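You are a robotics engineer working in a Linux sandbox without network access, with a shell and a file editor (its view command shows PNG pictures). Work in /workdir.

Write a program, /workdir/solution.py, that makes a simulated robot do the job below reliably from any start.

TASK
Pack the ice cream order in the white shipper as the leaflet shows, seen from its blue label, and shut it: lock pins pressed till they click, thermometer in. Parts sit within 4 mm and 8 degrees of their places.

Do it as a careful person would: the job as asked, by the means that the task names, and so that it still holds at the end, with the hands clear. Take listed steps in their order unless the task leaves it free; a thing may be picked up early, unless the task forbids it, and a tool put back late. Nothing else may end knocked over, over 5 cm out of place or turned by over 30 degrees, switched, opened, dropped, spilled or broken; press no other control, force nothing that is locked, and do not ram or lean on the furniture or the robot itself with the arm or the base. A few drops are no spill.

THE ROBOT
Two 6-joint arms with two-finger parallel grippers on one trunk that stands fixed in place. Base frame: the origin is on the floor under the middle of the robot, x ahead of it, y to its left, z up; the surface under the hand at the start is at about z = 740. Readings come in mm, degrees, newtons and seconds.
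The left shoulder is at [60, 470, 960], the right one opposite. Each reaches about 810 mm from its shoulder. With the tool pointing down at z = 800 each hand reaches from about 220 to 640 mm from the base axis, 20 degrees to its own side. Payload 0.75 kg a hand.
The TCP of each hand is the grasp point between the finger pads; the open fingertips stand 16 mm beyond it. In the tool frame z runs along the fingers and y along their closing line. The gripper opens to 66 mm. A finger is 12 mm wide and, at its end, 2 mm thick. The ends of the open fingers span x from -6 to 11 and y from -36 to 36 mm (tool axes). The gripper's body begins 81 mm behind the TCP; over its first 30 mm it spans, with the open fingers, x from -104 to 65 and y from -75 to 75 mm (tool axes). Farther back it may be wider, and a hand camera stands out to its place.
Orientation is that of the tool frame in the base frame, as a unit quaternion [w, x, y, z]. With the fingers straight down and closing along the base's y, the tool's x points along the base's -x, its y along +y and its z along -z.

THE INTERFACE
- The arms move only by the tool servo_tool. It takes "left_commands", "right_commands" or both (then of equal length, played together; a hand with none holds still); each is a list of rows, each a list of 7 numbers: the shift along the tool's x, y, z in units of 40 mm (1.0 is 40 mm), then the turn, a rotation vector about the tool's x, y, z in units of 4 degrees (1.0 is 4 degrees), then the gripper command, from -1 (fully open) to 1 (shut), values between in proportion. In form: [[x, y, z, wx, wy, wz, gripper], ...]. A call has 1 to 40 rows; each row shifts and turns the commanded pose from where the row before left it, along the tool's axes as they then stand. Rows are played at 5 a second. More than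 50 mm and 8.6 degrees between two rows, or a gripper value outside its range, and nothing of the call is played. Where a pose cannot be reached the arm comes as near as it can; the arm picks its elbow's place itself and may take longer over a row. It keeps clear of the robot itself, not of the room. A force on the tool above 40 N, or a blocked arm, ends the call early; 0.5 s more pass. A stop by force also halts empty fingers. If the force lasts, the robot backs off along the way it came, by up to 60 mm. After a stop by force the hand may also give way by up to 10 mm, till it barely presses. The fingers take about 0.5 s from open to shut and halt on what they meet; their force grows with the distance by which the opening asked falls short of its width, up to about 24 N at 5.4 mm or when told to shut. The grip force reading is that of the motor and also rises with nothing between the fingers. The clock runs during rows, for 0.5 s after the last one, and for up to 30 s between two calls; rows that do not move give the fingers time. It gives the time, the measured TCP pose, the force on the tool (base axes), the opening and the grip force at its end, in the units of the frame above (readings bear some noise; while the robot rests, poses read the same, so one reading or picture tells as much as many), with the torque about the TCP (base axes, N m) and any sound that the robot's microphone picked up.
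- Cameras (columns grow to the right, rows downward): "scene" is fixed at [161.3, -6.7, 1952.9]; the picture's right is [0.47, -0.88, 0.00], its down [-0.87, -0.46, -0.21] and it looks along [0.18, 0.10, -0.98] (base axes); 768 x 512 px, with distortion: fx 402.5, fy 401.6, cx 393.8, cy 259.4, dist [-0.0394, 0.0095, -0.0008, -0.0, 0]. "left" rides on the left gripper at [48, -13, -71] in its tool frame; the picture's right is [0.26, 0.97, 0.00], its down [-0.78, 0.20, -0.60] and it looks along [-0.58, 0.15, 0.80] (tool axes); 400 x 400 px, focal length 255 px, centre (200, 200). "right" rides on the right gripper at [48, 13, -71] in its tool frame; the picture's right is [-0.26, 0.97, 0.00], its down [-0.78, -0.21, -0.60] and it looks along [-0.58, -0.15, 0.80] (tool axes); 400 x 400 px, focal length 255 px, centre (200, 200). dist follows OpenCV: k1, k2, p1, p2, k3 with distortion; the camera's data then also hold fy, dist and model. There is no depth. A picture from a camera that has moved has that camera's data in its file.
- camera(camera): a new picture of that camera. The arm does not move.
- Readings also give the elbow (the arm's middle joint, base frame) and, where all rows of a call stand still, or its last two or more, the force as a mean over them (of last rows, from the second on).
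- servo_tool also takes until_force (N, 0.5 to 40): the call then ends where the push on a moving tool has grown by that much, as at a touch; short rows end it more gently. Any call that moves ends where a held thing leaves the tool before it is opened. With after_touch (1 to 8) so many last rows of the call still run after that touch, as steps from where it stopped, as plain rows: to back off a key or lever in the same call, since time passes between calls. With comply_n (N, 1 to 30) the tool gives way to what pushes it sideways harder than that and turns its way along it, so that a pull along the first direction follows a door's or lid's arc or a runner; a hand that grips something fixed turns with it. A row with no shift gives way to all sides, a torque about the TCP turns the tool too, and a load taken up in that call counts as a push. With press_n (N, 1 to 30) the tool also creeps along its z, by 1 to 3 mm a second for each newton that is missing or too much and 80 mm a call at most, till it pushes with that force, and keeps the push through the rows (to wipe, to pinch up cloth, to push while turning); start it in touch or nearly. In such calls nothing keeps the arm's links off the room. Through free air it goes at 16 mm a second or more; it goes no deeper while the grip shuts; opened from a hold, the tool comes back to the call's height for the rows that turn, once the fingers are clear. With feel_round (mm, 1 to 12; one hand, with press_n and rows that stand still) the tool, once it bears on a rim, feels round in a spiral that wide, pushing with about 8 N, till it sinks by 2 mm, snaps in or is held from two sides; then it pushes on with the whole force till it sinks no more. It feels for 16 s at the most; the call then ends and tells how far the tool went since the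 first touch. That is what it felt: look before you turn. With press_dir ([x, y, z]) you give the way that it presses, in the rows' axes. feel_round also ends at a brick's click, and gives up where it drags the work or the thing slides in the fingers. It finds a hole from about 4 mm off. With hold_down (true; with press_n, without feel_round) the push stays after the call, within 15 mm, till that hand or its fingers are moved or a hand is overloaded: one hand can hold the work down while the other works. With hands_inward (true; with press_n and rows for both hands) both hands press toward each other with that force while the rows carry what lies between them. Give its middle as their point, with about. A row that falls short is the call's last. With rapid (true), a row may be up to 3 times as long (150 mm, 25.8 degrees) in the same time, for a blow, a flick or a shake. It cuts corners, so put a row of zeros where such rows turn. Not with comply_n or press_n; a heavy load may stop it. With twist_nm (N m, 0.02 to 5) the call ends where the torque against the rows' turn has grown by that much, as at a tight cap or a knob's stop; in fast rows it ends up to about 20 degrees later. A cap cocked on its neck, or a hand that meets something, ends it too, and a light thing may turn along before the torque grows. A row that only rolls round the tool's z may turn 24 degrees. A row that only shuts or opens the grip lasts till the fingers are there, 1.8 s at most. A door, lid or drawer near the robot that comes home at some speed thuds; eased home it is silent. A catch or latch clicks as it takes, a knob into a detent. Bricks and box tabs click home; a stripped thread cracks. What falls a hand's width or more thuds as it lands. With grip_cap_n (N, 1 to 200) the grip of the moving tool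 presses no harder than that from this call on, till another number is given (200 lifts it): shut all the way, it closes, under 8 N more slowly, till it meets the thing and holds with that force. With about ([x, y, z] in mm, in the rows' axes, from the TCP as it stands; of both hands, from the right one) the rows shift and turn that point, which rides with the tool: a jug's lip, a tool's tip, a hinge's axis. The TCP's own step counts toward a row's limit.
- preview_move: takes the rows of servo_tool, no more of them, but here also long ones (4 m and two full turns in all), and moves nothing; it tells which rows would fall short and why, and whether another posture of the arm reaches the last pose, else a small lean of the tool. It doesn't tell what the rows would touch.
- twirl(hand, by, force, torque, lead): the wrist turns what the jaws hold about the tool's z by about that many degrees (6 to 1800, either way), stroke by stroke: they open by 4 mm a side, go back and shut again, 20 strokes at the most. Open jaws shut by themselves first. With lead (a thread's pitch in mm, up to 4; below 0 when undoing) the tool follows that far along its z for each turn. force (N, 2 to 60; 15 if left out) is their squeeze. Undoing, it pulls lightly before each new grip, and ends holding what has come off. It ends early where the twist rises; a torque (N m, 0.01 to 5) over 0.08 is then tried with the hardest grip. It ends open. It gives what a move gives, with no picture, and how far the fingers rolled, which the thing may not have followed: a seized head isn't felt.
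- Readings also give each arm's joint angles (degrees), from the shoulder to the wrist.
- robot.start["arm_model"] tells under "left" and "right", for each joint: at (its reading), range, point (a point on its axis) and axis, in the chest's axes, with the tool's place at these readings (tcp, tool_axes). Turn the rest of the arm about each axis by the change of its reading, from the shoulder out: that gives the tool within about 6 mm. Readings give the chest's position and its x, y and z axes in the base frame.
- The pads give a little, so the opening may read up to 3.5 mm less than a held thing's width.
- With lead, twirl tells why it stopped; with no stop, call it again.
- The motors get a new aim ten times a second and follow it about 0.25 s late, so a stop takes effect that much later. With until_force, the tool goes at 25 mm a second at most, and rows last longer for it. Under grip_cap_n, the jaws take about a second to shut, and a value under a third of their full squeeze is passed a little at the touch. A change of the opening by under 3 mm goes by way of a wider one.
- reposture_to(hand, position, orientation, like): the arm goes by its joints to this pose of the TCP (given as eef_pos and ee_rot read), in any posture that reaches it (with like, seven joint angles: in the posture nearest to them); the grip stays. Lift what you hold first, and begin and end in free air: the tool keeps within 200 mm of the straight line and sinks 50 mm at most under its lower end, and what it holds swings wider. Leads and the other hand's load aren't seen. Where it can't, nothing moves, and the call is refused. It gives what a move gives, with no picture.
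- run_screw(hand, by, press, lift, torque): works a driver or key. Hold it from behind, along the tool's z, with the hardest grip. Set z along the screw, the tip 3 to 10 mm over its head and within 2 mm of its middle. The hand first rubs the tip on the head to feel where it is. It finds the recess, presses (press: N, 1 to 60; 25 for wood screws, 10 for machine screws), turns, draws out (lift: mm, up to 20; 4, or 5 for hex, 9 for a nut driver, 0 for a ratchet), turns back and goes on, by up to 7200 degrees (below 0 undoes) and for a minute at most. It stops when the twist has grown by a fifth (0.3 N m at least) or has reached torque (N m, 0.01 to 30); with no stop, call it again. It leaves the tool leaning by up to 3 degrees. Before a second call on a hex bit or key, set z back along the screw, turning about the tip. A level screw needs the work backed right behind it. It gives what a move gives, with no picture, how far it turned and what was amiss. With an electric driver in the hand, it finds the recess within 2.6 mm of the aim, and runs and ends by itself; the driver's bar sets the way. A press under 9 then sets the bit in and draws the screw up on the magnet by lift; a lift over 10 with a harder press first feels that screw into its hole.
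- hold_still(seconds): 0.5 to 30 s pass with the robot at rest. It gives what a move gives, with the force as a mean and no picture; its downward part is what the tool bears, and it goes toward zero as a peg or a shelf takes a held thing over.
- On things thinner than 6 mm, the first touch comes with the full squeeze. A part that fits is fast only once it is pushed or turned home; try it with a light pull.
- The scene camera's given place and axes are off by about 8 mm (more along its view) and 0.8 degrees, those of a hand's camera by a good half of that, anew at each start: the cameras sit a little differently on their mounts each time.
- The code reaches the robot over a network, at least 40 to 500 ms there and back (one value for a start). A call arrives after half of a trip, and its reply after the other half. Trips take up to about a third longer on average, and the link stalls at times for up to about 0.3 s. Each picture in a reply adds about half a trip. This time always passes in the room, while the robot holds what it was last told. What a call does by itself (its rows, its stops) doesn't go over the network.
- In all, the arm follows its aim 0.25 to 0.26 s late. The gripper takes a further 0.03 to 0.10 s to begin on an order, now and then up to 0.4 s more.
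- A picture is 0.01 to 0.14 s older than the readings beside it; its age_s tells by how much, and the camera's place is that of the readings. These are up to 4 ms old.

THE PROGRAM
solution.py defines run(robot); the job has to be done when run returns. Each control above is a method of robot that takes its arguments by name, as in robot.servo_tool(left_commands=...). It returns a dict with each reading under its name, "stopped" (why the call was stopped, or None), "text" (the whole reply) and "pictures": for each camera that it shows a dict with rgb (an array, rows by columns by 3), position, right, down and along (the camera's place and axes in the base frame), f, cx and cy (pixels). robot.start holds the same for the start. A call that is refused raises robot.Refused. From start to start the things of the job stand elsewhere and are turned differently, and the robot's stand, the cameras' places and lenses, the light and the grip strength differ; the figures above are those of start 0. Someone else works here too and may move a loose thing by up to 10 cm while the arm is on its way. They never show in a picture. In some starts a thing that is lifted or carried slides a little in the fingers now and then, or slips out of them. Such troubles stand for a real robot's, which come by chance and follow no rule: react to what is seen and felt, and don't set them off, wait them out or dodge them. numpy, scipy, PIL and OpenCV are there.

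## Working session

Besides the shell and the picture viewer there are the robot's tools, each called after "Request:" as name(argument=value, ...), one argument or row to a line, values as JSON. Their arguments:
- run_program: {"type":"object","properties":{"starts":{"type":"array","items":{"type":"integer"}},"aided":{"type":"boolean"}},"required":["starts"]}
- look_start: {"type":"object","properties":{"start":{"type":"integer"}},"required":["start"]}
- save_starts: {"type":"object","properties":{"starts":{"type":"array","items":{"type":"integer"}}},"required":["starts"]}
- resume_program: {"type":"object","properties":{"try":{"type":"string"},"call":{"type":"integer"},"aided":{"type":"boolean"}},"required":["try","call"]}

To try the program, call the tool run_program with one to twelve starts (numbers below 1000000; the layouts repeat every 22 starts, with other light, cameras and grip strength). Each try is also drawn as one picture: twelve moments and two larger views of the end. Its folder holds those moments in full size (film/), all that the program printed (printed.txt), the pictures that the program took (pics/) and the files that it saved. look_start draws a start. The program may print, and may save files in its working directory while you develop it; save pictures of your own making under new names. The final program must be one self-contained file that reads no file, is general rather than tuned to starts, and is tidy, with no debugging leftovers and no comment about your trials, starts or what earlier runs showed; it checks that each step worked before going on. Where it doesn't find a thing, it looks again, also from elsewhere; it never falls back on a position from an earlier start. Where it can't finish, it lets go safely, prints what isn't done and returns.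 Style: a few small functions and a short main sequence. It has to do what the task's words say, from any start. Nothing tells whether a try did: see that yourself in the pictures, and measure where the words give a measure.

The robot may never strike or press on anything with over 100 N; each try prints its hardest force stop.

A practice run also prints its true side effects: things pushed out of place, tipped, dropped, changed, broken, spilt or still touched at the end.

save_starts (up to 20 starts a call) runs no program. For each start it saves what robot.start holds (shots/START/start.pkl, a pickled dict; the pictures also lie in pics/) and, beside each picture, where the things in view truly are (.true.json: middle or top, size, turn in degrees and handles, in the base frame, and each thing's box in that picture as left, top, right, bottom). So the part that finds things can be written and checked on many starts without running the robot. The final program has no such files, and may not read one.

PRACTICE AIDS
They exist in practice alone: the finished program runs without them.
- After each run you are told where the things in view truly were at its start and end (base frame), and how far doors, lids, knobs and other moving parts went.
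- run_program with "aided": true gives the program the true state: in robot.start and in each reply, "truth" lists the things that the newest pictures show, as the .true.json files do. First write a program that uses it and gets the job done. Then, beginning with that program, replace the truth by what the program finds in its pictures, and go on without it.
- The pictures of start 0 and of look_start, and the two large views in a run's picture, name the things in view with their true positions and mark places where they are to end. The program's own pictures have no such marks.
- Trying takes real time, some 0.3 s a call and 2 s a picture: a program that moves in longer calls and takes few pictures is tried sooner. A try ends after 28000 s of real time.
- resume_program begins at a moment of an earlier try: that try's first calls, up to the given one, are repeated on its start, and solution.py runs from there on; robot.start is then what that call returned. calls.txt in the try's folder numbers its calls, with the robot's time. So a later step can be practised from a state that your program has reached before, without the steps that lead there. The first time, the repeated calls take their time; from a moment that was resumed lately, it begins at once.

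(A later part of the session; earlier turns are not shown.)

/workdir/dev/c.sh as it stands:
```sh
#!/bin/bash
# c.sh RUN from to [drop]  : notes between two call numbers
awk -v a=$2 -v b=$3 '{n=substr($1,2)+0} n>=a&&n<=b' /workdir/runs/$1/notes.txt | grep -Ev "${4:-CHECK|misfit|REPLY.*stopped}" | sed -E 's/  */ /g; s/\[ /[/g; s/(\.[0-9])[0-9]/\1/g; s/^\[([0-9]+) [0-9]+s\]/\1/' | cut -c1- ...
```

```bash
cd /workdir && cat src/g_world.py | head -220; cat src/j_plan.py | head -260
```

```text
# ---------------------------------------------------------------- the table and what is on it

class Terrain:
    """A map of the heights of shapes on the table."""
    CORNER, SIZE = np.array([100, -900]), np.array([900, 2000])

    def __init__(self, parts):
        heights = np.zeros(self.SIZE[::-1], np.uint8)
        solids = [carry(pose, solid.corners) for shape, pose in parts for solid in shape.solids]
        for corners in sorted(solids, key=lambda corners: corners[:, Z].max()):
            outline = cv2.convexHull((corners[:, :2] - self.CORNER).round().astype(np.int32))
            cv2.fillConvexPoly(heights, outline, int(np.clip(corners[:, Z].max() - TABLE + 0.5, 0, 255)))
        self.grown = {0: heights}

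    def height(self, points, margin=0):
        """The greatest height within the margin of each point."""
        if margin not in self.grown:
            disc = cv2.getStructuringElement(cv2.MORPH_ELLIPSE, (2 * margin + 1,) * 2)
            self.grown[margin] = cv2.dilate(self.grown[0], disc)
        x, y = np.moveaxis(np.clip(points[..., :2] - self.CORNER + 0.5, 0, self.SIZE - 1).astype(int), -1, 0)
        return TABLE + self.grown[margin][y, x]

    def gap(self, points, margin):
        """How far each set of points stays above everything within the margin."""
        return (points[..., Z] - self.height(points, margin)).min(-1)


@dataclass(eq=False)
class Place:
    """Where a thing of a kind may rest, on a host or on the table.

    depth is the length of the way in, entry its stations, and drop the height at which it ends.
    """
    kind: Kind
    host: Thing
    local: np.ndarray
    depth: float
    entry: tuple = ()
    drop: float = -2.0
    leeway: float = 3.3

    @property
    def pose(self):
        return self.host.pose @ self.local if self.host else self.local

    def misfit(self, pose):
        """How far a thing with this pose is from the place, and by what angle."""
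        offset, middle = inv(self.pose) @ pose, self.kind.shape.middle
        cosine = offset[Z, Z] if self.kind.spins == ROUND else min(offset[Z, Z], abs(offset[X, X]))
        return norm(carry(offset, middle) - middle), np.degrees(np.arccos(np.clip(cosine, -1, 1)))

    def holds(self, thing, lenience=1.0):
        distance, angle = self.misfit(thing.pose)
        note("misfit", thing.name, distance, angle)  #D
        return max(distance, angle / 1.8) < self.leeway * lenience


def divider_entry(kind):
    """A divider goes in with one end first; that end is butted against its groove before the other comes down."""
    slant = about(Y, np.degrees(5 / kind.shape.high[X]))
    return at(z=44), at(-2, 0, 35) @ slant, at(-2, 0, 28) @ slant, at(2.5, 0, 28) @ slant, at(2, 0, 18)


# A brick passes the shipper's rim on the inside, then follows the wall down past the inner frame.
BRICK_ENTRY = at(0, -2, 84), at(0, -2, 57), at(0, 1.3, 21)


def leaflet(shipper, lid):
    """The seats of each of the leaflet's steps. The label is on the shipper's -y side, so -x is its left."""
    return [[Place(LONG, shipper, at(z=18), 40, divider_entry(LONG))],
            [Place(SHORT, shipper, at(33 * s, 0, 18) @ about(Z, 90), 40, divider_entry(SHORT)) for s in BOTH],
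            [Place(CUPS[flavour], shipper, at(x, 33.5 * s, 18), 44)
             for flavour, x in (("strawberry", -66.5), ("chocolate", 0), ("pistachio", 66.5)) for s in BOTH],
            [Place(BRICK, shipper, about(Z, yaw) @ at(0, y, 18), 79, BRICK_ENTRY, drop=3)
             for yaw, y in ((0, 88.5), (180, 88.5), (-90, 121.5), (90, 121.5))],
            [Place(LID, shipper, at(z=85), 15)],
            [Place(PIN, shipper, at(169 * s, 0, 70), 27, drop=1, leeway=11) for s in BOTH],
            [Place(THERMOMETER, lid, at(z=11.5), 44.5, drop=1)]]


class World:
    def __init__(self, robot):
        self.robot, self.belief, self.things = robot, Belief(), []
        self.left, self.right = self.arms = [Arm(robot, self.belief, *arm) for arm in (("left", 1), ("right", -1))]
        self.left.other, self.right.other = self.right, self.left
        picture = robot.start["pictures"]["scene"]
        stand = camera_pose(*(picture[key] for key in ("position", "right", "down", "along")))
        self.scene = Body(self.belief, None, stand, (8, 8, 18, 0.7, 0.7, 0.7))
        self.shipper, self.lid = self.add("shipper", SHIPPER), self.add("lid", LID)
        self.rack, self.tray = self.add("divider rack", RACK), self.add("brick tray", TRAY)
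        self.dividers = [self.add("long divider", LONG)] + [self.add("short divider", SHORT) for _ in BOTH]
        self.bricks = [self.add("ice brick", BRICK) for _ in TRAY_SLOTS]
        self.cups = [self.add(flavour + " cup", kind) for flavour, kind in CUPS.items() for _ in BOTH]
        self.pins = [self.add("lock pin", PIN) for _ in BOTH]
        self.thermometer = self.add("thermometer", THERMOMETER)
        self.steps = leaflet(self.shipper, self.lid)
        self.seats = sum(self.steps, [])
        self.room, self.berth, self.reserved = None, None, []
        self.demand = PLAIN  # the share of edges that have to match for an arm's errors to count as learnt

    def add(self, name, kind):
        self.things.append(Thing(self.belief, name, kind))
        return self.things[-1]

    def known(self):
        return [thing for thing in self.things if thing.found and getattr(thing.parent, "found", True)]

    def open_seats(self, among=None):
        return [seat for seat in among or self.seats if all(thing.home is not seat for thing in self.things)]

    def parts(self, *but):
        return [(thing.shape, thing.pose) for thing in self.known() if thing not in but]

    def terrain(self, *but):
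        return Terrain(self.parts(self.left.held, self.right.held, *but))

    def picture(self, arm=None, masked=True):
        """A view from an arm's camera, or else from the scene camera."""
        name, camera = (arm.name, arm.camera) if arm else ("scene", self.scene)
        screens = arm.parts()[:2] + arm.other.parts() if arm else self.left.parts() + self.right.parts()
        return View(self.robot.camera(camera=name)["pictures"][name], camera, screens * masked)

    def look(self, arm=None, least=MATCH):
        """Takes a picture and fits all that it shows, the most telling things first."""
        view = self.picture(arm)
        counts = {thing: Marks(view, thing.shape, thing.pose, self.parts(thing)).count for thing in self.known()}
        for thing in sorted(counts, key=lambda thing: (thing.parent in self.arms, -counts[thing])):
            if counts[thing] >= FEW:
                covered = thing is self.shipper and self.lid.parent
                view.shares[thing] = fit(view, thing, self.parts(thing), 0.85 if covered else least)
        if self.lid.parent is self.shipper and view.shows(self.lid):
            view.shares[self.shipper] = view.shares[self.lid]
        for thing in view.shares:
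            thing.misses = 0 if view.shows(thing) else thing.misses + (view.shows(thing, MISS) is False)
        seen(self, view)  #D
        return view


# ---------------------------------------------------------------- choosing grasps and places

HOP = 4.0  # the cost of setting a thing down and taking it up again


def effort(arm, tools, lift):
    """The strain of holding and lifting with the tool at each pose."""
    lifted = at(z=lift) @ tools
    ways = homeward(arm, lifted)
    excess = np.maximum(norm(ways, axis=-1) - 598, 0)
    lifted[..., :3, 3] += unit(ways) * excess[..., None]
    lean = np.degrees(np.arccos(np.clip(-tools[..., Z, Z], -1, 1)))
    costs = sum(strain(arm, solve_joints(arm.side, ends)) for ends in (tools, lifted)) / 2
    return np.where((lean < 56) & (excess < 16), costs + np.square(lean / 35) + excess / 3, np.inf)


def options(arm, kind, choices, pose, lift, terrain, slack):
    """Tool poses and costs for each spin and grasp of a thing at a pose, with the hand opened by the slack."""
    tools = pose[..., None, None, :, :] @ about(Z, kind.spins)[:, None] @ [grasp.pose for grasp in choices]
    costs = (effort(arm, tools, lift) if arm else np.zeros(tools.shape[:-2])) + [grasp.cost / 2 for grasp in choices]
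    usable = np.isfinite(costs)
    strokes = [min(slack, OPEN - grasp.width) for grasp in choices]
    spread = np.array([finger_points(grasp.width + stroke, stroke) for grasp, stroke in zip(choices, strokes)])
    fingers, palm = carry(tools[usable], spread[np.nonzero(usable)[-1]]), carry(tools[usable], PALM_POINTS)
    for points, margin, gap, cost in ((fingers, 1, -3, np.inf), (fingers, 1, 1, 6), (fingers, 4, 1, 1.5),
                                      (fingers, 9, 1, 0.7), (palm, 16, 4, np.inf), (palm, 22, 14, 1)):
        costs[usable] += np.where(terrain.gap(points, margin) < gap, cost, 0)
    return tools, costs


def taking(arm, kind, pose, terrain, slack=SLACK):
    return options(arm, kind, kind.grasps, pose, 30, terrain, slack)[1]


def handy(world, kind, pose, terrain):
    """Whether an arm could take a thing from a pose without much trouble."""
    return any(taking(arm, kind, pose, terrain).min() < 6 for arm in world.arms)


def leaving(arm, choices, place, terrain):
    """The costs of setting a thing in a place; strain counts for more where it has to fit into something."""
    pose = at(z=np.clip(place.drop + 2, 0, 5)) @ place.pose
    return options(arm, place.kind, choices, pose, place.depth, terrain, 6)[1] * (1.5 if place.host else 1)


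def free_sockets(world, thing):
    """The places in the rack that are free for a thing."""
    terrain, depth = Terrain(world.parts(thing)), thing.shape.solids[-1].corners[0, Z] or 12
    places = [Place(thing.kind, world.rack, socket, depth, leeway=10) for socket in thing.kind.sockets]
    return [place for place in places if terrain.gap(carry(place.pose, [thing.shape.bulk]), 9) > 0]


def free_places(world, thing, arms, rests=None):
    """Places to set a thing aside, spread about where the arms reach best."""
    kind, terrain, places = thing.kind, Terrain(world.parts(thing) + world.reserved), free_sockets(world, thing)
    spots = grid(*(np.arange(low + 30, high - 30, 10) for low, high in zip(*world.room)))
    spots = spots[np.argsort(sum(np.square(norm(spots - SHOULDER[:2] * [1, arm.side], axis=1) - 430) for arm in arms))]
    heights = terrain.height(spots)
    spots = np.c_[spots, heights][(heights < TABLE + 10) & (terrain.height(spots, 22) < heights + 2)][:1500]
    for rest in rests or [rest for rest in kind.rests if min(rest[Z, Z], thing.pose[Z, Z]) > 0.85] or kind.rests:
        turns = about(Z, yaws_for(kind, rest, 30)) @ rest
        for turn in turns:
            points = spots[:, None] + carry(turn, thing.shape.points[thing.shape.sharp][::3])
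            left = spots[((points[..., :2] > world.room[0]) & (points[..., :2] < world.room[1])).all((1, 2))
                         & (terrain.height(points, 12).max(1) < spots[:, Z] + 2)]
            for _ in range(min(120 // len(turns), 40)):
                if len(left):
                    places.append(Place(kind, None, at(*left[0]) @ turn, 0, leeway=10))
                    left = left[norm(left - left[0], axis=1) > 25 + 3 * len(turns)]
    return places


def last_resorts(world, arm):
    """Places, with a high cost, where the held thing can be laid down just as it hangs in the fingers."""
    shape, hang = arm.held.shape, about(Y, 180) @ arm.held.local
    rest = at(*-carry(hang, shape.middle)[:2], -carry(hang, shape.corners)[:, Z].min()) @ hang
    return dict.fromkeys(free_places(world, arm.held, [arm], [rest]), 100)


def detours(world, thing, goals, arms):
    """The goals and places on the way to them, each with the cost of going on from there."""
    kind, terrain, stages = thing.kind, world.terrain(thing), free_places(world, thing, arms)
    ends = np.min([[leaving(arm, kind.grasps, goal, terrain).min(0) for arm in world.arms] for goal in goals], 0)
    holds = np.reshape([[taking(arm, kind, stage.pose, terrain).min(0) for arm in world.arms] for stage in stages],
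                       (-1, *ends.shape))
    onward = np.full(len(stages), np.inf)
    for _ in range(3):
        carrying = np.minimum(ends, (holds + onward[:, None, None]).min(0, initial=np.inf))
        onward = (holds + carrying).min((1, 2)) + HOP
    return dict(zip(stages, onward)) | dict.fromkeys(goals, 0)


def plan(world, thing, goals):
    """The arm and the grasp for the next move toward one of the goals, and the places where that move may end."""
    kind, terrain, stops = thing.kind, world.terrain(thing), dict.fromkeys(goals, 0)

    def finishing():
        return {arm: np.min([leaving(arm, kind.grasps, stop, terrain).min(0) + onward
                             for stop, onward in stops.items() if onward < np.inf], 0) for arm in world.arms}

    slack = SLACK if any(taking(arm, kind, thing.pose, terrain).min() < np.inf for arm in world.arms) else SLACK / 2
    starts, ends = {arm: taking(arm, kind, thing.pose, terrain, slack) for arm in world.arms}, finishing()
    giver, taker = (min(world.arms, key=lambda arm: costs[arm].min()) for costs in (starts, ends))
    if min((starts[arm] + ends[arm]).min() for arm in world.arms) > starts[giver].min() + ends[taker].min() + HOP:
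        stops = detours(world, thing, goals, (giver, taker))
        ends = finishing()
    arm = min(world.arms, key=lambda arm: (starts[arm] + ends[arm]).min())
    note("plan", thing.name, arm.name, (starts[arm] + ends[arm]).min(), "start", starts[arm].min(), len(stops))  #D
    return arm, cheapest_grasp(thing, starts[arm] + ends[arm], slack=slack), stops


def cheapest_grasp(thing, costs, choices=None, slack=SLACK):
    if not np.isfinite(costs.min()):
        raise Unreachable(f"the {thing.name} cannot be grasped as it lies")
    spin, index = np.unravel_index(costs.argmin(), costs.shape)
    grasp = (choices or thing.kind.grasps)[index]
    return Grasp(about(Z, thing.kind.spins[spin]) @ grasp.pose, grasp.width, slack=slack)


def cheapest_stop(world, arm, stops):
    """The best place, and the spin there, for what an arm holds, as it lies in the hand."""
    terrain, holds = world.terrain(), [Grasp(inv(arm.held.local), arm.grasp.width)]
    if abs(to_step(arm.held.local @ arm.grasp.pose)).max() < 8:
        holds.append(arm.grasp)
    costs = {stop: leaving(arm, holds, stop, terrain).min(1) + onward for stop, onward in stops.items()}
    place = min(costs, key=lambda stop: costs[stop].min())
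    if not np.isfinite(costs[place].min()):
        raise Trouble(f"the {arm.held.name} cannot be set down as it is held")
    note("stop", "seat" if place in world.seats else to_step(place.pose), costs[place].min(), stops[place])  #D
    return place, about(Z, place.kind.spins[costs[place].argmin()])
```

```bash
cd /workdir && cat src/c_kinds.py | head -200; dev/c.sh 041_start141 1380 1500 "review|misfit|lower|wiggled" 40 | cut -c1-200 | head -50; tail -12 runs/041_start141/printed.txt | cut -c1-250
```

```text
# ---------------------------------------------------------------- kinds of things

OPEN, SLACK = 66.0, 15.0


@dataclass
class Grasp:
    """The tool's pose in a thing's frame, the width held, a cost, and how much wider the fingers are at first."""
    pose: np.ndarray
    width: float
    cost: float = 0.0
    slack: float = SLACK


def grasps(spot, beyond, width, leans, yaws=(0,), cost=lambda lean: 0.0):
    """Grasps from above whose fingertips reach a little beyond a spot, at several leans."""
    return [Grasp(at(*spot) @ about(Z, yaw) @ about(Y, 180 - lean) @ at(*[0, 0, beyond] - FINGERTIP), width, cost(lean))
            for lean in leans for yaw in yaws]


@dataclass(eq=False)
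class Kind:
    """A kind of thing.

    spins are the turns that leave it the same, stances the ways it may be found on a surface, rests the ways
    it may be left there, and sockets its places in the rack. trust tells how exact its edges are, and tips
    by how much it may stand askew.
    """
    shape: Shape
    spins: tuple = (0,)
    grasps: list = field(default_factory=list)
    stances: tuple = (np.eye(4),)
    rests: tuple = (np.eye(4),)
    sockets: tuple = ()
    weight: float = 0.0
    trust: float = 0.7
    tips: float = 3.0


ROUND = tuple(range(0, 360, 15))
LEANS = (-50, -40, -30, -20, -10, 0, 10, 20, 30, 40, 45, 50)
STEEP = (180, *(lean * s for lean in (70, 90, 110, 130, 135, 140) for s in BOTH))


def cup_kind(colour):
    """A cup is held by its rim; one that has toppled also by its waist, foot or ends, and is turned over in steps."""
    solids = [drum(0, 3, 22.1, 22.39), drum(3, 42, 22.39, 26.1, colour), drum(42, 52.1, 27.1, 27.1, colour)]
    stances = np.eye(4), at(-26, 0, 22) @ about(Y, 83.3), at(z=52.1) @ about(Y, 180)
    choices = grasps((0, 0, 46), 7, 54, LEANS) + grasps((0, 0, 24), 3, 48.5, STEEP, cost=lambda _: 2)
    choices += grasps((0, 0, 6), 4, 46, (-160, -140, 140, 160, 180), cost=lambda _: 4)
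    choices.append(Grasp(at(z=26) @ about(X, 90) @ at(*[0, 0, -17] - FINGERTIP), 52, 8))
    return Kind(Shape(solids, rounding=0.15), ROUND, choices, stances, stances, weight=0.7)


def divider_kind(shape, hold, sockets):
    return Kind(shape, (0, 180), grasps((hold, 0, 30), 8, 4, LEANS[3:10]),
                (np.eye(4), at(0, 20, 2) @ about(X, 90)), (), sockets)


def peg_kind(solids, sockets, standing):
    """A stem under a head. It is best held so aslant that the hand's camera sees the stem."""
    (radius, _, neck), top = solids[-1].corners[0], solids[-1].corners[-1, Z]
    rests = at(-(neck + top) / 2, 0, radius) @ about(Y, 90), at(z=top) @ about(Y, 180)
    choices = grasps((0, 0, (neck + top) / 2), 5, 2 * radius, (-45, *LEANS, *STEEP),
                     cost=lambda lean: np.clip((radius + 8 - lean) / 10, 0, 3) * (lean > -60))
    choices += grasps((0, 0, 12), 6, np.ptp(solids[0].corners[:, X]), (-160, 160, 180), cost=lambda _: 3)
    return Kind(Shape(solids, rounding=0.18), ROUND, choices, (np.eye(4),) * standing + rests, rests,
                tuple(at(*socket) @ at(z=-neck) for socket in sockets))


SHIPPER = Kind(shipper_shape(), tips=0, grasps=[
    grasp for s in BOTH for grasp in grasps((0, 108 * s, 72), 10, 18, LEANS[4:9], yaws=(0, 180))
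    + grasps((141 * s, 48, 72), 10, 18, LEANS[4:9], yaws=(90, 270))
    + grasps((141 * s, -48, 72), 10, 18, LEANS[4:9], yaws=(90, 270))])
LID = Kind(lid_shape(), (0, 180), grasps((0, 0, 47), 6, 44, LEANS[3:9]), weight=1.2)
RACK = Kind(rack_shape(), trust=0.25, tips=0)
TRAY = Kind(tray_shape(), trust=0.12, tips=0)
LONG = divider_kind(divider_shape(104, (-33, 33), (20, 40)), 0, RACK_SLOTS[:1])
SHORT = divider_kind(divider_shape(71, (0,), (0, 20)), -26, RACK_SLOTS[1:])
CUPS = {"strawberry": cup_kind("pink"), "chocolate": cup_kind("brown"), "pistachio": cup_kind("green")}
BRICK = Kind(Shape([block(-74.6, 74.6, -8.6, 8.6, 0.4, 81.6, "ice")]), (0, 180),
             [grasp for x in (0, -15, -30, -45)
              for grasp in grasps((x, 0, 74), 6, 18, LEANS[3:], cost=lambda _: x * x / 250)],
             (np.eye(4), at(0, 41, 9) @ about(X, 90)), weight=2.1)
PIN = peg_kind([drum(0, 4, 2.2, 3.67), drum(4, 27, 3.67, 3.67, "red"), drum(27, 47, 9.88, 9.88, "red")],
               PIN_SOCKETS, True)
THERMOMETER = peg_kind([drum(0, 44.5, 2.5, 2.5), drum(44.5, 58.3, 18.92, 18.92)], [DIAL_SOCKET], False)
PEGS = (PIN, THERMOMETER)
PRESSES = grasps((4, 0, 48.5), 0, 0, LEANS[6:])


1381 look R sh0:39! dira2:65 th19:49! li1:97
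1382 look L li1:81
1383 look L li1:81
1383 MISHAP the lid has swung in the fingers
1383 CHECKPOINT mishap
1385 END real 2548 cpu 252
Mishap: the left arm did not get there (stopped in row 13 (left hand): the held thing left the tool; the commanded pose is now the measured one).
Mishap: the lid has swung in the fingers.
Mishap: the lid does not go in.
Mishap: the lid has swung in the fingers.
Mishap: the lid does not go in.
Mishap: the lid has swung in the fingers.
Mishap: the lid has swung in the fingers.
Mishap: the lid has swung in the fingers.
Not done: lid, lock pin, lock pin, thermometer.
```

```bash
cd /workdir && cat src/b_shapes.py | head -150; cat src/l_drag.py | head -130
```

```text
# ---------------------------------------------------------------- shapes

class Solid:
    """A convex body between two rings of corners, the lower one first."""

    def __init__(self, low, high, colour=None):
        low, high = np.array(low, float), np.array(high, float)
        self.corners, self.colour = np.vstack([low, high]), colour
        ring = range(len(low))
        self.faces = [np.array([low[i - 1], low[i], high[i], high[i - 1]]) for i in ring]
        self.faces += [low, high]
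        anchors = np.array([face[0] for face in self.faces])
        normals = unit(np.array([np.cross(f[1] - f[0], f[2] - f[1]) for f in self.faces]))
        normals *= np.sign(((anchors - self.corners.mean(0)) * normals).sum(1))[:, None]
        self.planes = np.c_[normals, -(normals * anchors).sum(1)]
        self.edges = [(low[i - 1], low[i], normals[i], normals[-2]) for i in ring]
        self.edges += [(high[i - 1], high[i], normals[i], normals[-1]) for i in ring]
        self.edges += [(low[i], high[i], normals[i], normals[(i + 1) % len(low)]) for i in ring]

    def skin(self, count):
        """Random points of the surface with their normals, and the area each stands for."""
        parts = np.array([(face[0], a - face[0], b - face[0], plane[:3])
                          for face, plane in zip(self.faces, self.planes)
                          for a, b in zip(face[1:], face[2:])])
        areas = norm(np.cross(parts[:, 1], parts[:, 2]), axis=1) / 2
        parts = parts[RANDOM.choice(len(parts), count, p=areas / areas.sum())]
        a, b = np.sort(RANDOM.random((2, count, 1)), 0)
        return parts[:, 0] + a * parts[:, 1] + (b - a) * parts[:, 2], parts[:, 3], areas.sum() / count


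def block(x0, x1, y0, y1, z0, z1, colour=None, bevel=0.0):
    (x0, x1), (y0, y1) = sorted((x0, x1)), sorted((y0, y1))
    return Solid(*([(x0 + b, y0 + b, z), (x1 - b, y0 + b, z), (x1 - b, y1 - b, z), (x0 + b, y1 - b, z)]
                   for z, b in ((z0, 0), (z1, bevel))), colour)


def circle(x, y, z, radius, count=24):
    return carry(at(x, y, z) @ about(Z, np.arange(count) * 360 / count), [radius * 1.005, 0, 0])


def drum(z0, z1, r0, r1, colour=None, x=0, y=0):
    return Solid(circle(x, y, z0, r0), circle(x, y, z1, r1), colour)


def lines(*points, facing=(0, 0, 1)):
    """Edges drawn on a surface."""
    return [(a, b, facing, facing) for a, b in zip(points, points[1:])]


def hole(x, y, z, radius):
    ring = circle(x, y, z, radius)
    return lines(*ring, ring[0])


class Shape:
    """Convex solids and drawn edges, with points spread along the edges and over the skin."""

    def __init__(self, solids, marks=(), outlined=True, rounding=0.0):
        self.solids, self.rounding = solids, rounding
        self.planes = np.vstack([solid.planes for solid in solids]).astype(np.float32)
        self.firsts = np.cumsum([0] + [len(solid.planes) for solid in solids[:-1]])
        self.corners = np.vstack([solid.corners for solid in solids])
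        self.low, self.high = self.corners.min(0), self.corners.max(0)
        self.middle = (self.low + self.high) / 2
        self.bulk = max((solid.corners for solid in solids), key=lambda corners: np.ptp(corners, 0).prod()).mean(0)
        self.radius = norm(self.corners - self.middle, axis=1).max()
        self._spread_edges([edge for solid in solids for edge in solid.edges if outlined], list(marks))
        self.points -= rounding * self.sharp[:, None] * self.sides.sum(1) * (1 - self.sides.prod(1).sum(1))[:, None]
        self._spread_skin()

    def _spread_edges(self, edges, marks):
        drawn = np.arange(len(edges) + len(marks)) >= len(edges)
        edges = np.array(edges + marks, float)
        lengths = norm(edges[:, 1] - edges[:, 0], axis=1)
        counts = np.ceil(lengths / np.clip(self.radius / 40, 1.5, 3)).astype(int)
        along = np.concatenate([(np.arange(n) + 0.5) / n for n in counts])[:, None]
        start, end, one, other = np.moveaxis(np.repeat(edges, counts, 0), 1, 0)
        points, drawn = start + (end - start) * along, np.repeat(drawn, counts)
        left, right, ahead = (self.distance(points + 0.05 * way) < 0
                              for way in (one - other, other - one, one + other))
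        sharp = drawn | ((one * other).sum(1) < 0.8)
        real = drawn | ~ahead & ((left == right) | ~sharp)
        self.points, self.tangents = points[real], unit(end - start)[real]
        self.sides, self.sharp = np.stack([one, other], 1)[real], sharp[real]
        self.lengths = np.repeat(lengths / counts, counts)[real]
        self.ranks = np.arange(real.sum()) * 0.618034 % 1

    def _spread_skin(self):
        parts = [(point, normal, solid.colour or "", area) for solid in self.solids
                 for points, normals, area in [solid.skin(400)]
                 for point, normal, free in zip(points, normals, self.distance(points + normals / 10))
                 if free > 0]
        points, normals, colours, areas = map(np.array, zip(*parts))
        order = np.argsort(RANDOM.exponential(size=len(areas)) / areas)
        chosen = np.concatenate([order[colours[order] == colour][:160] for colour in np.unique(colours)])
        self.skin, self.skin_normals, self.skin_colours = points[chosen], normals[chosen], colours[chosen]

    def distance(self, points):
        """How far points lie outside, at the least; below zero inside."""
        beyond = points @ self.planes[:, :3].T + self.planes[:, 3]
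        return np.maximum.reduceat(beyond, self.firsts, -1).min(-1)

    def hides(self, eye, points, margin):
        """Which points the shape, grown by the margin, hides from the eye."""
        hidden = np.zeros(len(points), bool)
        rays, centre = points - eye, self.middle - eye
        near = centre @ centre - (unit(rays) @ centre) ** 2 < (self.radius + 3) ** 2
        if near.any():
            slope = rays[near].astype(np.float32) @ self.planes[:, :3].T + np.float32(1e-6)
            cut = (margin - self.planes @ np.r_[eye, 1]).astype(np.float32) / slope
            enter = np.maximum.reduceat(np.where(slope < 0, cut, 0), self.firsts, 1)
            leave = np.minimum.reduceat(np.where(slope > 0, cut, 1), self.firsts, 1)
            hidden[near] = (enter < leave).any(1)
        return hidden


def shipper_shape():
    solids = [block(-150, 150, -117, 117, 0, 18, "white"), block(-80, 80, -117.1, -117, 28, 68)]
    marks = []
    for s in BOTH:
        solids += [block(132 * s, 150 * s, -117, 117, 18, 85, "white"),
                   block(-132, 132, 99 * s, 117 * s, 18, 85, "white"),
                   block(99 * s, 111 * s, -78, 78, 18, 46, "white"),
                   block(-99, 99, 66 * s, 78 * s, 18, 46, "white"),
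                   block(150 * s, 188 * s, -20, 20, 68, 85, "blue")]
        marks += hole(169 * s, 0, 85, 4.25)
        for t in BOTH:
            solids += [block(77 * s, 132 * s, 78 * t, 99 * t, 18, 92, "white"),
                       block(77 * s, 132 * s, 78 * t, 99 * t, 92, 97, "white", bevel=3.3)]
            marks += lines((99 * s, 2.6 * t, 20), (99 * s, 2.6 * t, 43), facing=(-s, 0, 0))
            for x in (30.4 * t, 35.6 * t):
                marks += lines((x, 66 * s, 20), (x, 66 * s, 43), facing=(0, -s, 0))
    return Shape(solids, marks)


LABEL = Shape([block(-80, 80, -118.5, -118, 28, 68, "blue")])


def lid_shape():
    solids = [block(-150, 150, -117, 117, 0, 36, "white"), block(-45, 45, -22, 22, 36, 56, "blue")]
    solids += [block(150 * s, 188 * s, -20, 20, 0, 12, "blue") for s in BOTH]
    return Shape(solids, hole(0, 0, 56, 3.5) + hole(169, 0, 12, 5.6) + hole(-169, 0, 12, 5.6))


def tray_solids(x0, x1, y0, y1, wall=3.5):
    return [block(x0, x1, y0, y1, 0, 8, "dark"),
            block(x0, x0 + wall, y0, y1, 8, 16), block(x1 - wall, x1, y0, y1, 8, 16),
            block(x0 + wall, x1 - wall, y0, y0 + wall, 8, 16),
            block(x0 + wall, x1 - wall, y1 - wall, y1, 8, 16)]

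# ---------------------------------------------------------------- pulling the shipper within reach

FOOTPRINT = SHIPPER.shape.points[(SHIPPER.shape.points[:, Z] < 1) | (abs(SHIPPER.shape.points[:, X]) > 187)][::3]
FINGER_ROOM = Shape([block(-25, 25, -40, 40, 0, 90)])


def flat_poses(spots):
    """Poses on the table for rows of x, y and yaw."""
    return at(spots[..., 0], spots[..., 1], TABLE) @ about(Z, spots[..., 2])


def spot_of(pose):
    return np.r_[pose[:2, 3], np.degrees(np.arctan2(pose[Y, X], pose[X, X]))]


def packing_needs(world):
    """For each open seat that is hard to reach: the arms, the tool poses on the shipper, their costs and the lift."""
    pose = world.shipper.pose
    for seat in world.open_seats():
        if seat.kind in (LONG, SHORT, BRICK, LID, PIN):
            terrain = Terrain([(SHIPPER.shape, pose)] + [(LID.shape, pose @ at(z=85))] * (seat.kind is PIN))
            tools, costs = options(None, seat.kind, seat.kind.grasps, at(z=4) @ seat.pose, 0, terrain, 6)
            good = (costs < 5) & (tools[..., Z, Z] < -0.6)
            arms = world.arms if seat.kind in (BRICK, PIN) else [world.left]
            yield arms, inv(pose) @ tools[good], costs[good], seat.depth


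def cheapest_spot(seed, free, cost):
    """The cheapest free spot about a seed, found by drawing ever closer samples."""
    spots = seed[None]
    for spread in ([90, 90, 15], [25, 25, 6], [8, 12, 3], [3, 6, 1]):
        tries = np.vstack([spots, spots[RANDOM.integers(len(spots), size=8000)] + RANDOM.normal(0, spread, (8000, 3))])
        tries = tries[free(tries, 5)][:200]
        spots = tries[np.argsort(cost(tries))[:6]] if len(tries) else spots
    return spots[0]


def drag_route(world, movable):
    """Poses along a free way to where the shipper is easiest to pack; none if it stands well enough."""
    pose, first = world.shipper.pose, world.dividers[0]
    terrain = Terrain(world.parts(world.shipper, *movable) + [(FINGER_ROOM, first.pose)] * (not first.home))
    start, needs = spot_of(pose), list(packing_needs(world))

    def free(spots, margin):
        points = carry(flat_poses(spots), FOOTPRINT)
        trodden = (abs(carry(inv(pose), points)[..., :2]) < SHIPPER.shape.high[:2] + 20).all(-1)
        allowed = (points[..., X] > world.room[0][X]) & (points[..., X] < BACK) & (points[..., Y] < world.room[1][Y])
        return ((terrain.height(points, margin) == TABLE) & (trodden | allowed)).all(-1)

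    def cost(spots):
        return norm((spots - start) / [150, 150, 60], axis=1) + sum(
            np.min([effort(arm, flat_poses(spots)[:, None] @ tools, lift) + costs for arm in arms], (0, 2), initial=30)
            for arms, tools, costs, lift in needs)

    goals = np.array([cheapest_spot(start + [0, 0, turn], free, cost) for turn in (0, -90, 90)])
    gains = cost(start[None]) - cost(goals)
    note("berth", start, cost(start[None]), goals[gains.argmax()], gains)  #D
    nudges = np.array(sorted(grid(range(-80, 81, 4), range(-80, 81, 4), [0]), key=norm))
    for goal in goals[np.argsort(-gains)[:(gains > 2).sum()]]:
        spots = np.linspace(start, goal, int(norm((goal - start) / [20, 20, 6])) + 2)[1:-1]
        fitting = free(spots[:, None] + nudges, 7)
        spots = np.vstack([start, spots + nudges[fitting.argmax(1)], goal])
        if fitting.any(1).all() and free(goal, 5) and abs(np.diff(spots, axis=0)).max() < 40:
            return list(flat_poses(spots[1:]))
    return []


def drag(world, route):
    """Slides the shipper by its wall along the route, as far as one grasp will take it."""
    shipper, poses = world.shipper, np.array([world.shipper.pose, *route])
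    corners = carry(poses, SHIPPER.shape.corners[:4])
    holds = carry(poses[1:], [grasp.pose[:3, 3] for grasp in SHIPPER.grasps])
    levers, slides = corners[1:, None] - holds[:, :, None], unit(np.diff(corners, axis=0))[:, None]
    twists = abs(np.cross(levers, slides)[..., Z].mean(2))
    strains = {arm: taking(arm, SHIPPER, poses, world.terrain(shipper)) for arm in world.arms}
    count = max(np.isfinite(np.maximum.accumulate(costs)).sum(0).max() for costs in strains.values())
    if count < 2:
        raise Trouble("the shipper is out of reach")
    costs = {arm: strains[arm][:count].max(0) + twists[:count - 1].mean(0) / 40 for arm in world.arms}
    arm = min(costs, key=lambda arm: costs[arm].min())
    seize(world, arm, shipper, cheapest_grasp(shipper, costs[arm]))
    tool = arm.pose
    for pose in [*poses[1:count], poses[count - 1]]:
        tool = pose @ inv(flat_poses(spot_of(shipper.pose))) @ tool
        arm.slide(raised(arm, tool, 0), 5, learn=False)
        shipper.put(pose)
        shipper.loosen(8, 3, 1.5)
        if not world.look().shows(shipper):
            confirm(world, arm, shipper)
        note("dragged", to_step(inv(pose) @ shipper.pose), to_step(inv(tool) @ arm.pose), arm.width)  #D
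        if abs(arm.width - 18) > 7 or norm((arm.pose - tool)[:3, 3]) > 12:
            break
    withdraw(world, arm)
    shipper.put(flat_poses(spot_of(shipper.pose)))
    shipper.loosen(4, 2)
    confirm(world, arm, shipper)


def small_things(world):
    return [thing for thing in world.cups + world.pins + [world.thermometer] if not thing.home]


def make_room(world, route):
    """Sets aside the small things that the shipper would sweep away, or that its lid would put out of reach."""
    lid = LID.shape, route[-1] @ at(z=85)
    world.reserved = [(SHIPPER.shape, pose) for pose in route] + [lid]
    swept, shut = Terrain(world.reserved), Terrain([lid])
    for arm in world.arms:
        if arm.held:
            set_aside(world, arm.held, [arm])
    for thing in small_things(world):
        hit = thing.parent is not world.rack and swept.height(carry(thing.pose, thing.shape.corners), 10).max() > TABLE
        if hit or thing not in world.cups and not handy(world, thing.kind, thing.pose, shut):
            set_aside(world, thing, world.arms)
    world.reserved = []


def draw_near(world):
    """Pulls the shipper closer if the arms could not pack it where it is."""
    for _ in range(5):
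        if world.berth and max(world.berth.misfit(world.shipper.pose)) < 6:
            return
        route = drag_route(world, small_things(world) + [thing for thing in world.things if thing.home])
        if not route:
            break
        make_room(world, route)
        checkpoint(world, "drag")  #D
        drag(world, route)
    world.berth = Place(SHIPPER, None, world.shipper.pose, 0)
```

```bash
cd /workdir && cat src/d_belief.py | head -140; cat src/e_vision.py | head -260
```

```text
# ---------------------------------------------------------------- what is believed

class Belief:
    """The mean and covariance of everything uncertain."""

    def __init__(self):
        self.mean, self.cov, self.sigmas = np.zeros(0), np.zeros((0, 0)), []

    def add(self, sigmas):
        slot = slice(len(self.mean), len(self.mean) + len(sigmas))
        self.mean, self.cov = np.pad(self.mean, (0, len(sigmas))), np.pad(self.cov, (0, len(sigmas)))
        self.sigmas.append((slot, sigmas))
        self.reset(slot, sigmas)
        return slot

    def forget(self):
        for slot, sigmas in self.sigmas:
            self.reset(slot, sigmas)

    def reset(self, slot, sigmas):
        self.mean[slot] = self.cov[slot] = self.cov[:, slot] = 0
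        self.widen(slot, sigmas)

    def widen(self, slot, sigmas, axes=np.eye(6)):
        self.cov[slot, slot] += axes @ np.diag(np.square(sigmas) + 1e-6) @ axes.T

    def root(self, used):
        """A matrix that turns unit noise into likely changes, as far as they touch the used entries."""
        return np.linalg.solve(np.linalg.cholesky(self.cov[np.ix_(used, used)]), self.cov[used]).T


def turning(pose, axis):
    """The twist, about the base's origin, of a degree's turn about an axis of the pose."""
    (x, y, z), (a, b, c) = pose[:3, 3], np.radians(pose[:3, axis])
    return np.array([y * c - z * b, z * a - x * c, x * b - y * a, a, b, c])


class Body:
    """A frame with an uncertain pose that rides on its parent, if it has one."""

    def __init__(self, belief, parent=None, local=np.eye(4), sigmas=(0,) * 6):
        self.belief, self.parent, self.base = belief, parent, local
        self.slot = belief.add(sigmas)

    @property
    def local(self):
        return self.base @ to_pose(self.belief.mean[self.slot])

    @property
    def pose(self):
        return self.parent.pose @ self.local if self.parent else self.local

    def twists(self):
        """How each entry of the belief moves this body."""
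        twists = self.parent.twists() if self.parent else np.zeros((6, len(self.belief.mean)))
        pose, own = self.pose, twists[:, self.slot]
        own[:3, :3], own[:, 3:] = pose[:3, :3], np.transpose([turning(pose, axis) for axis in (X, Y, Z)])
        return twists

    def put(self, pose, parent=None):
        """Forgets what was known and believes this pose in the base frame."""
        self.parent, self.base = parent, inv(parent.pose) @ pose if parent else pose
        self.belief.reset(self.slot, np.zeros(6))

    def doubt(self, sigmas, frame):
        """Grows less sure of the pose, along and about the axes of the frame."""
        frame, axes = inv(self.pose) @ frame, np.zeros((6, 6))
        axes[:3, :3] = axes[3:, 3:] = frame[:3, :3]
        axes[:3, 3:] = np.transpose([turning(frame, axis)[:3] for axis in (X, Y, Z)])
        self.belief.widen(self.slot, sigmas, axes)


class Thing(Body):
    """A body that can be seen."""

    def __init__(self, belief, name, kind):
        super().__init__(belief)
        self.name, self.kind, self.shape = name, kind, kind.shape
        self.found, self.misses, self.clicked, self.home, self.heading = False, 0, False, None, np.zeros(3)

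    @property
    def middle(self):
        return carry(self.pose, self.shape.middle)

    def loosen(self, shift, turn, tip=0.0):
        """Allows that the thing has slid and turned on its support, and has tipped."""
        self.doubt([shift, shift, tip / 2, tip, tip, turn], at(*self.middle))


# ---------------------------------------------------------------- seeing

COLOURS = {  # hue, leeway of hue, least and most saturation, least and most brightness
    "white": (0, 999, -1, 0.28, 0.42, 2), "dark": (0, 999, -1, 0.3, -1, 0.55),
    "blue": (218, 14, 0.35, 2, 0.1, 2), "ice": (200, 12, 0.3, 2, 0.2, 2),
    "card": (30, 9, 0.45, 2, 0.1, 2), "pink": (340, 17, 0.18, 0.68, 0.25, 2),
    "brown": (16, 9, 0.35, 2, 0.08, 0.75), "green": (100, 30, 0.25, 2, 0.1, 2),
    "red": (0, 9, 0.55, 2, 0.2, 2)}
WAYS = 8  # directions of edges that are told apart
MATCH = 0.55  # the share of its edges that shows a thing to be there
PLAIN = 0.78  # a share that leaves no doubt
MISS = 0.35  # a share below this shows it to be gone
FEW = 8  # fewer points than this tell nothing


def within(values, low, high, soft):
    return np.clip(np.minimum(values - low, high - values) / soft + 0.5, 0, 1)


@dataclass
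class Tripod:
    """Stands in for a camera that has moved on since its picture."""
    pose: np.ndarray

    def twists(self):
        return 0.0


class View:
    """A picture freed of distortion, with maps of its edges and colours and of what the arms cover."""

    def __init__(self, picture, camera, screens):
        f = picture["f"]
        self.lens = np.array([[f, 0, picture["cx"] - 0.5], [0, picture.get("fy", f), picture["cy"] - 0.5], [0, 0, 1]])
        rgb = np.ascontiguousarray(picture["rgb"], np.float32)
        if "dist" in picture:
            rgb = cv2.undistort(rgb, self.lens, np.array(picture["dist"], float))
        self.image, self.size = cv2.GaussianBlur(rgb, (0, 0), 0.6), np.array(rgb.shape[1::-1])
        self.camera, self.pose, self.shares, self._cues = camera, camera.pose, {}, {}
        covered = np.pad(np.zeros(self.size[::-1] - 2, np.uint8), 1, constant_values=1)
        for shape, pose in screens:
            self.paint(covered, shape, pose)
        self.clear = cv2.dilate(covered, np.ones((7, 7), np.uint8)) == 0

    def shows(self, thing, least=MATCH):
        """Whether the thing was found where it was believed to be, or None if it is not in view."""
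        share = self.shares.get(thing)
        return None if share is None else bool(share >= least)

    def project(self, points):
        seen = carry(inv(self.pose), points) @ self.lens.T
        return seen[..., :2] / np.maximum(seen[..., 2:], 1e-3)

    def paint(self, canvas, shape, pose):
        """Fills the shape's silhouette."""
        for solid in shape.solids:
            corners = carry(inv(self.pose) @ pose, solid.corners)
            front, back = corners[corners[:, Z] >= 3], corners[corners[:, Z] < 3]
            cuts = [a + (b - a) * (a[Z] - 3) / (a[Z] - b[Z]) for a in front for b in back]
            if len(front):
                spots = self.project(carry(self.pose, np.vstack([front, *cuts])))
                cv2.fillConvexPoly(canvas, cv2.convexHull(spots.round().astype(np.int32)), 1)

    def pixels(self, spots):
        u, v = np.moveaxis(np.clip(spots + 0.5, 0, self.size - 1).astype(np.int32), -1, 0)
        return v, u

    def cues(self, reach):
        """Maps that tell, in per cent, whether an edge of each direction, or each colour, is within reach."""
        if reach not in self._cues:
            if reach < 0:
                layers = itertools.chain(self._edge_maps(), self._colour_maps())
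                cues = np.array([(100 * layer).astype(np.uint8) for layer in layers])
            else:
                disc = cv2.getStructuringElement(cv2.MORPH_ELLIPSE, (2 * reach + 1,) * 2)
                cues = np.array([cv2.GaussianBlur(cv2.dilate(layer, disc), (0, 0), reach / 2 + 0.6)
                                 for layer in self.cues(-1)], np.int8)
                cues[:WAYS] -= (cues[:WAYS].mean(0) * 0.4 + 0.5).astype(np.int8)
            self._cues[reach] = cues * self.clear
        return self._cues[reach]

    def discount(self, parts):
        """Takes out of the cues what the known shapes explain."""
        self._cues = {}
        cues, explained = self.cues(-1), np.zeros((WAYS, *self.clear.shape), np.uint8)
        for shape, pose in parts:
            marks, inside = Marks(self, shape, pose, [], 3000), np.zeros_like(explained[0])
            spots = self.pixels(self.project(carry(pose, marks.points[:marks.count])))
            for turn in (-1, 0, 1):
                explained[((marks.layers[:marks.count] + turn) % WAYS, *spots)] = 1
            self.paint(inside, shape, pose)
            inside = self.clear & (inside > 0)
            if inside.any():
                tints = cues[WAYS:, inside]
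                cues[WAYS:, inside] = tints * (1 - np.median(tints, 1, keepdims=True) / 100)
        for layer, edges in zip(cues, explained):
            layer[cv2.dilate(edges, np.ones((5, 5), np.uint8)) > 0] //= 3

    def _edge_maps(self):
        gx, gy = (cv2.Sobel(self.image, -1, *way) / 8 for way in ((1, 0), (0, 1)))
        xx, xy, yy = (np.einsum("ijk,ijk->ij", a, b) for a, b in ((gx, gx), (gx, gy), (gy, gy)))
        for angle in np.arange(WAYS) * np.pi / WAYS:
            c, s = float(np.cos(angle)), float(np.sin(angle))
            share = (c * c * xx + 2 * c * s * xy + s * s * yy) / (xx + yy + 12)
            yield share * share * share

    def _colour_maps(self):
        hue, saturation, value = cv2.split(cv2.cvtColor(self.image / 255, cv2.COLOR_RGB2HSV))
        for middle, leeway, s0, s1, v0, v1 in COLOURS.values():
            off = abs(hue - middle)
            yield (within(np.minimum(off, 360 - off), -99, leeway, 5)
                   * within(saturation, s0, s1, 0.1) * within(value, v0, v1, 0.1))

    def rate(self, spots, marks, reach):
        """How well the marks would suit the picture at these spots, or at each set of spots."""
        return self.cues(reach)[(marks.layers, *self.pixels(spots))] @ marks.weights / 100

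    def nearest_edges(self, spots, normals, reach):
        """The way along each normal to the likeliest edge, and how distinct that is."""
        steps = np.arange(-reach - 1.5, reach + 1.6, 0.5)
        probes = spots[:, None] + normals[:, None] * steps[:, None]
        aside = normals[:, None, ::-1] * [1.5, -1.5]
        profile = sum(cv2.remap(self.image, (probes + k * aside).astype(np.float32), None, cv2.INTER_LINEAR,
                                borderMode=cv2.BORDER_REPLICATE) for k in (-1, 0, 1)) / 3
        rise = norm(profile[:, 2:] - profile[:, :-2], axis=2)
        before, here, after, steps = rise[:, :-2], rise[:, 1:-1], rise[:, 2:], steps[2:-2]
        merit = ((here > before) & (here >= after) & (here > 3.5)) * np.sqrt(np.minimum(here, 40))
        best = np.arange(len(spots)), (merit * np.exp(-np.square(steps / reach))).argmax(1)
        before, here, after = before[best], here[best], after[best]
        fine = np.clip(0.25 * (before - after) / np.minimum(before - 2 * here + after, -1e-6), -0.5, 0.5)
        return steps[best[1]] + fine, (merit[best] > 0) * np.minimum(here / 20, 1)


class Marks:
    """Points of a shape that a view should show: first points on edges, then coloured ones."""

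    def __init__(self, view, shape, pose, screens=None, most=400):
        eye = carry(inv(pose), view.pose[:3, 3])
        facing = ((eye - shape.points)[:, None] * shape.sides).sum(2) > 0
        edge = np.flatnonzero(np.where(shape.sharp, facing.any(1), facing[:, 0] != facing[:, 1]))
        points = carry(pose, shape.points[edge])
        along = view.project(points + shape.tangents[edge] @ pose[:3, :3].T) - view.project(points)
        need = shape.ranks[edge] / np.minimum(norm(along, axis=1) * shape.lengths[edge] / 3 + 1e-9, 1)
        keep = np.argsort(need)[:(need < 1).sum()]
        keep = keep[self._shown(view, shape, pose, shape.points[edge[keep]], screens)]
        spots, normals, keep = view.project(points[keep]), unit(along[keep])[:, ::-1] * [1, -1], keep[:most]
        self.count, self.normals = len(keep), normals[:most]
        one, other = cKDTree(spots).query_pairs(4.5, output_type="ndarray").T
        rivals = ((abs((normals[one] * normals[other]).sum(1)) > 0.9)
                  & (abs((normals[one] * (spots[one] - spots[other])).sum(1)) > 1))
        self.crowded = np.isin(np.arange(self.count), np.r_[one[rivals], other[rivals]])
        skin = np.flatnonzero(((unit(eye - shape.skin) * shape.skin_normals).sum(1) > 0.3) & (shape.skin_colours != ""))
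        skin = skin[self._shown(view, shape, pose, shape.skin[skin], screens)]
        patches = [skin[shape.skin_colours[skin] == colour][:20] for colour in COLOURS]
        sizes = np.array([len(patch) for patch in patches])
        ways = np.round(np.arctan2(*self.normals.T[::-1]) / np.pi * WAYS).astype(int) % WAYS
        self.points = np.vstack([shape.points[edge[keep]], shape.skin[np.concatenate(patches)]])
        self.layers = np.r_[ways, np.repeat(WAYS + np.arange(len(COLOURS)), sizes)]
        rarity = np.bincount(ways, minlength=WAYS)[ways] ** -0.5
        self.weights = np.r_[rarity / rarity.sum(), 1 / (np.repeat(sizes, sizes) * (sizes > 0).sum())]

    def tint(self, view, pose, undecided):
        """The share of the coloured points that show their colour, unless they are few; white and dark always pass."""
        layers, points = self.layers[self.count:], carry(pose, self.points[self.count:])
        shares = np.where(layers < WAYS + 2, 1, view.cues(-1)[(layers, *view.pixels(view.project(points)))] / 100)
        return shares.mean() if len(shares) >= FEW else undecided

    @staticmethod
    def _shown(view, shape, pose, points, screens):
        shown = np.ones(len(points), bool)
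        if screens is not None:
            shown = view.clear[view.pixels(view.project(carry(pose, points)))]
        others = [(*other, 0.4) for other in screens or ()]
        for screen, place, margin in [(shape, pose, -0.15 - shape.rounding)] + others:
            if shown.any():
                back = inv(place)
                shown[shown] = ~screen.hides(carry(back, view.pose[:3, 3]), carry(back @ pose, points[shown]), margin)
        return shown


def pixel_slopes(view, points):
    """How the points' pixels move with each entry of a twist."""
    seen = carry(inv(view.pose), points)
    slopes = (np.eye(2, 3) - (seen[:, :2] / seen[:, 2:])[..., None] * [0, 0, 1]) @ view.pose[:3, :3].T
    slopes *= view.lens[0, 0] / seen[:, Z, None, None]
    return np.concatenate([slopes, np.cross(points[:, None], slopes)], 2)


def likeliest_change(view, marks, spots, slopes):
    """Searches, from coarse to fine, the change (in sigmas) that lays the marks on the picture."""
    _, sizes, ways = np.linalg.svd(slopes.reshape(2 * len(spots), -1), full_matrices=False)
    sizes /= np.sqrt(len(spots))
    if sizes[0] < 0.6:
        return np.zeros(slopes.shape[-1])
    ways, sizes = ways[sizes > 0.2], sizes[sizes > 0.2]
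    moves = (slopes @ ways.T).reshape(-1, len(sizes)).T
    reaches = [reach for reach in (5, 2) if sizes[0] > reach] + [0, 0]
    count = int(np.clip(4 * np.prod(np.maximum(1, 5 * sizes / (reaches[0] + 2))), 300, 20000))
    tries = RANDOM.normal(0, 1.3, (count, len(sizes)))
    for reach in reaches:
        scores = view.rate(spots + (tries @ moves).reshape(len(tries), -1, 2), marks, reach)
        best = tries[np.argsort(0.004 * np.square(tries).sum(1) - scores)[:30]]
        jitter = RANDOM.normal(0, np.minimum(0.7, (reach + 1) / 2 / sizes), (20 + 10 * reach, *best.shape))
        tries = np.vstack([best, *(best + jitter)])
    return best[0] @ ways


def fit(view, thing, screens, least):
    """Lays the thing's edges on the picture and, if they and its colour match well enough, learns from that.

    Gives the share of the edges that match, or None if too little of the thing is in view to tell.
    """
    belief, prior = thing.belief, thing.belief.mean

    def assume(mean):
        belief.mean = mean
        view.pose = view.camera.pose
        return thing.pose

    marks = Marks(view, thing.shape, assume(prior), screens, 120)
    if marks.count < FEW:
        return None
    twists = thing.twists() - view.camera.twists()
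    root = belief.root(np.flatnonzero(abs(twists).sum(0) > 1e-6))
    twists = twists @ root
    points = carry(thing.pose, marks.points)
    change = likeliest_change(view, marks, view.project(points), pixel_slopes(view, points) @ twists)
    marks = Marks(view, thing.shape, assume(prior + root @ change), screens)
    share = 0.0
    for reach in (3, 2, 1.5, 1.5) * (marks.count >= FEW):
        points = carry(assume(prior + root @ change), marks.points[:marks.count])
        leeway = 0.7 + 0.3 * view.lens[0, 0] / np.median(norm(points - view.pose[:3, 3], axis=1))
        offsets, distinct = view.nearest_edges(view.project(points), marks.normals, reach * leeway)
        slopes = np.einsum("ij,ijk->ik", marks.normals, pixel_slopes(view, points)) @ twists
        wanted, trust = offsets + slopes @ change, thing.kind.trust * np.where(marks.crowded, 0.15, 1) / leeway ** 2
        for _ in range(4):
            weights = trust * distinct / (1 + np.square((wanted - slopes @ change) * 3 / reach / leeway))
            sureness = np.eye(len(change)) + slopes.T * weights @ slopes
            change = np.linalg.solve(sureness, slopes.T @ (weights * wanted))
        share = np.mean((abs(wanted - slopes @ change) < leeway) & (distinct > 0)) / (1 - 0.35 * np.mean(distinct == 0))
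    share *= min(marks.tint(view, thing.pose, 1) / 0.25, 1)
    if share >= least:
        belief.cov += root @ (inv(sureness) - np.eye(len(change))) @ root.T
        prior = prior + root @ change
    assume(prior)
    return share if share >= least or marks.count >= 2 * FEW else None


def rate_poses(views, shape, poses, reach):
    """How well a shape suits the pictures at each of many similar poses."""
    total, seen = np.zeros(len(poses)), np.zeros(len(poses))
    typical = poses[len(poses) // 2]
    for view in views:
        if view.clear[view.pixels(view.project(carry(poses, shape.middle)))].any():
            marks = Marks(view, shape, typical, most=50 if reach else 120)
            spots = view.project(carry(poses, marks.points))
            total += view.rate(spots, marks, reach) / marks.weights.sum()
            seen += view.clear[view.pixels(spots[:, ::4])].mean(1)
    return total / (seen + 0.5)
```

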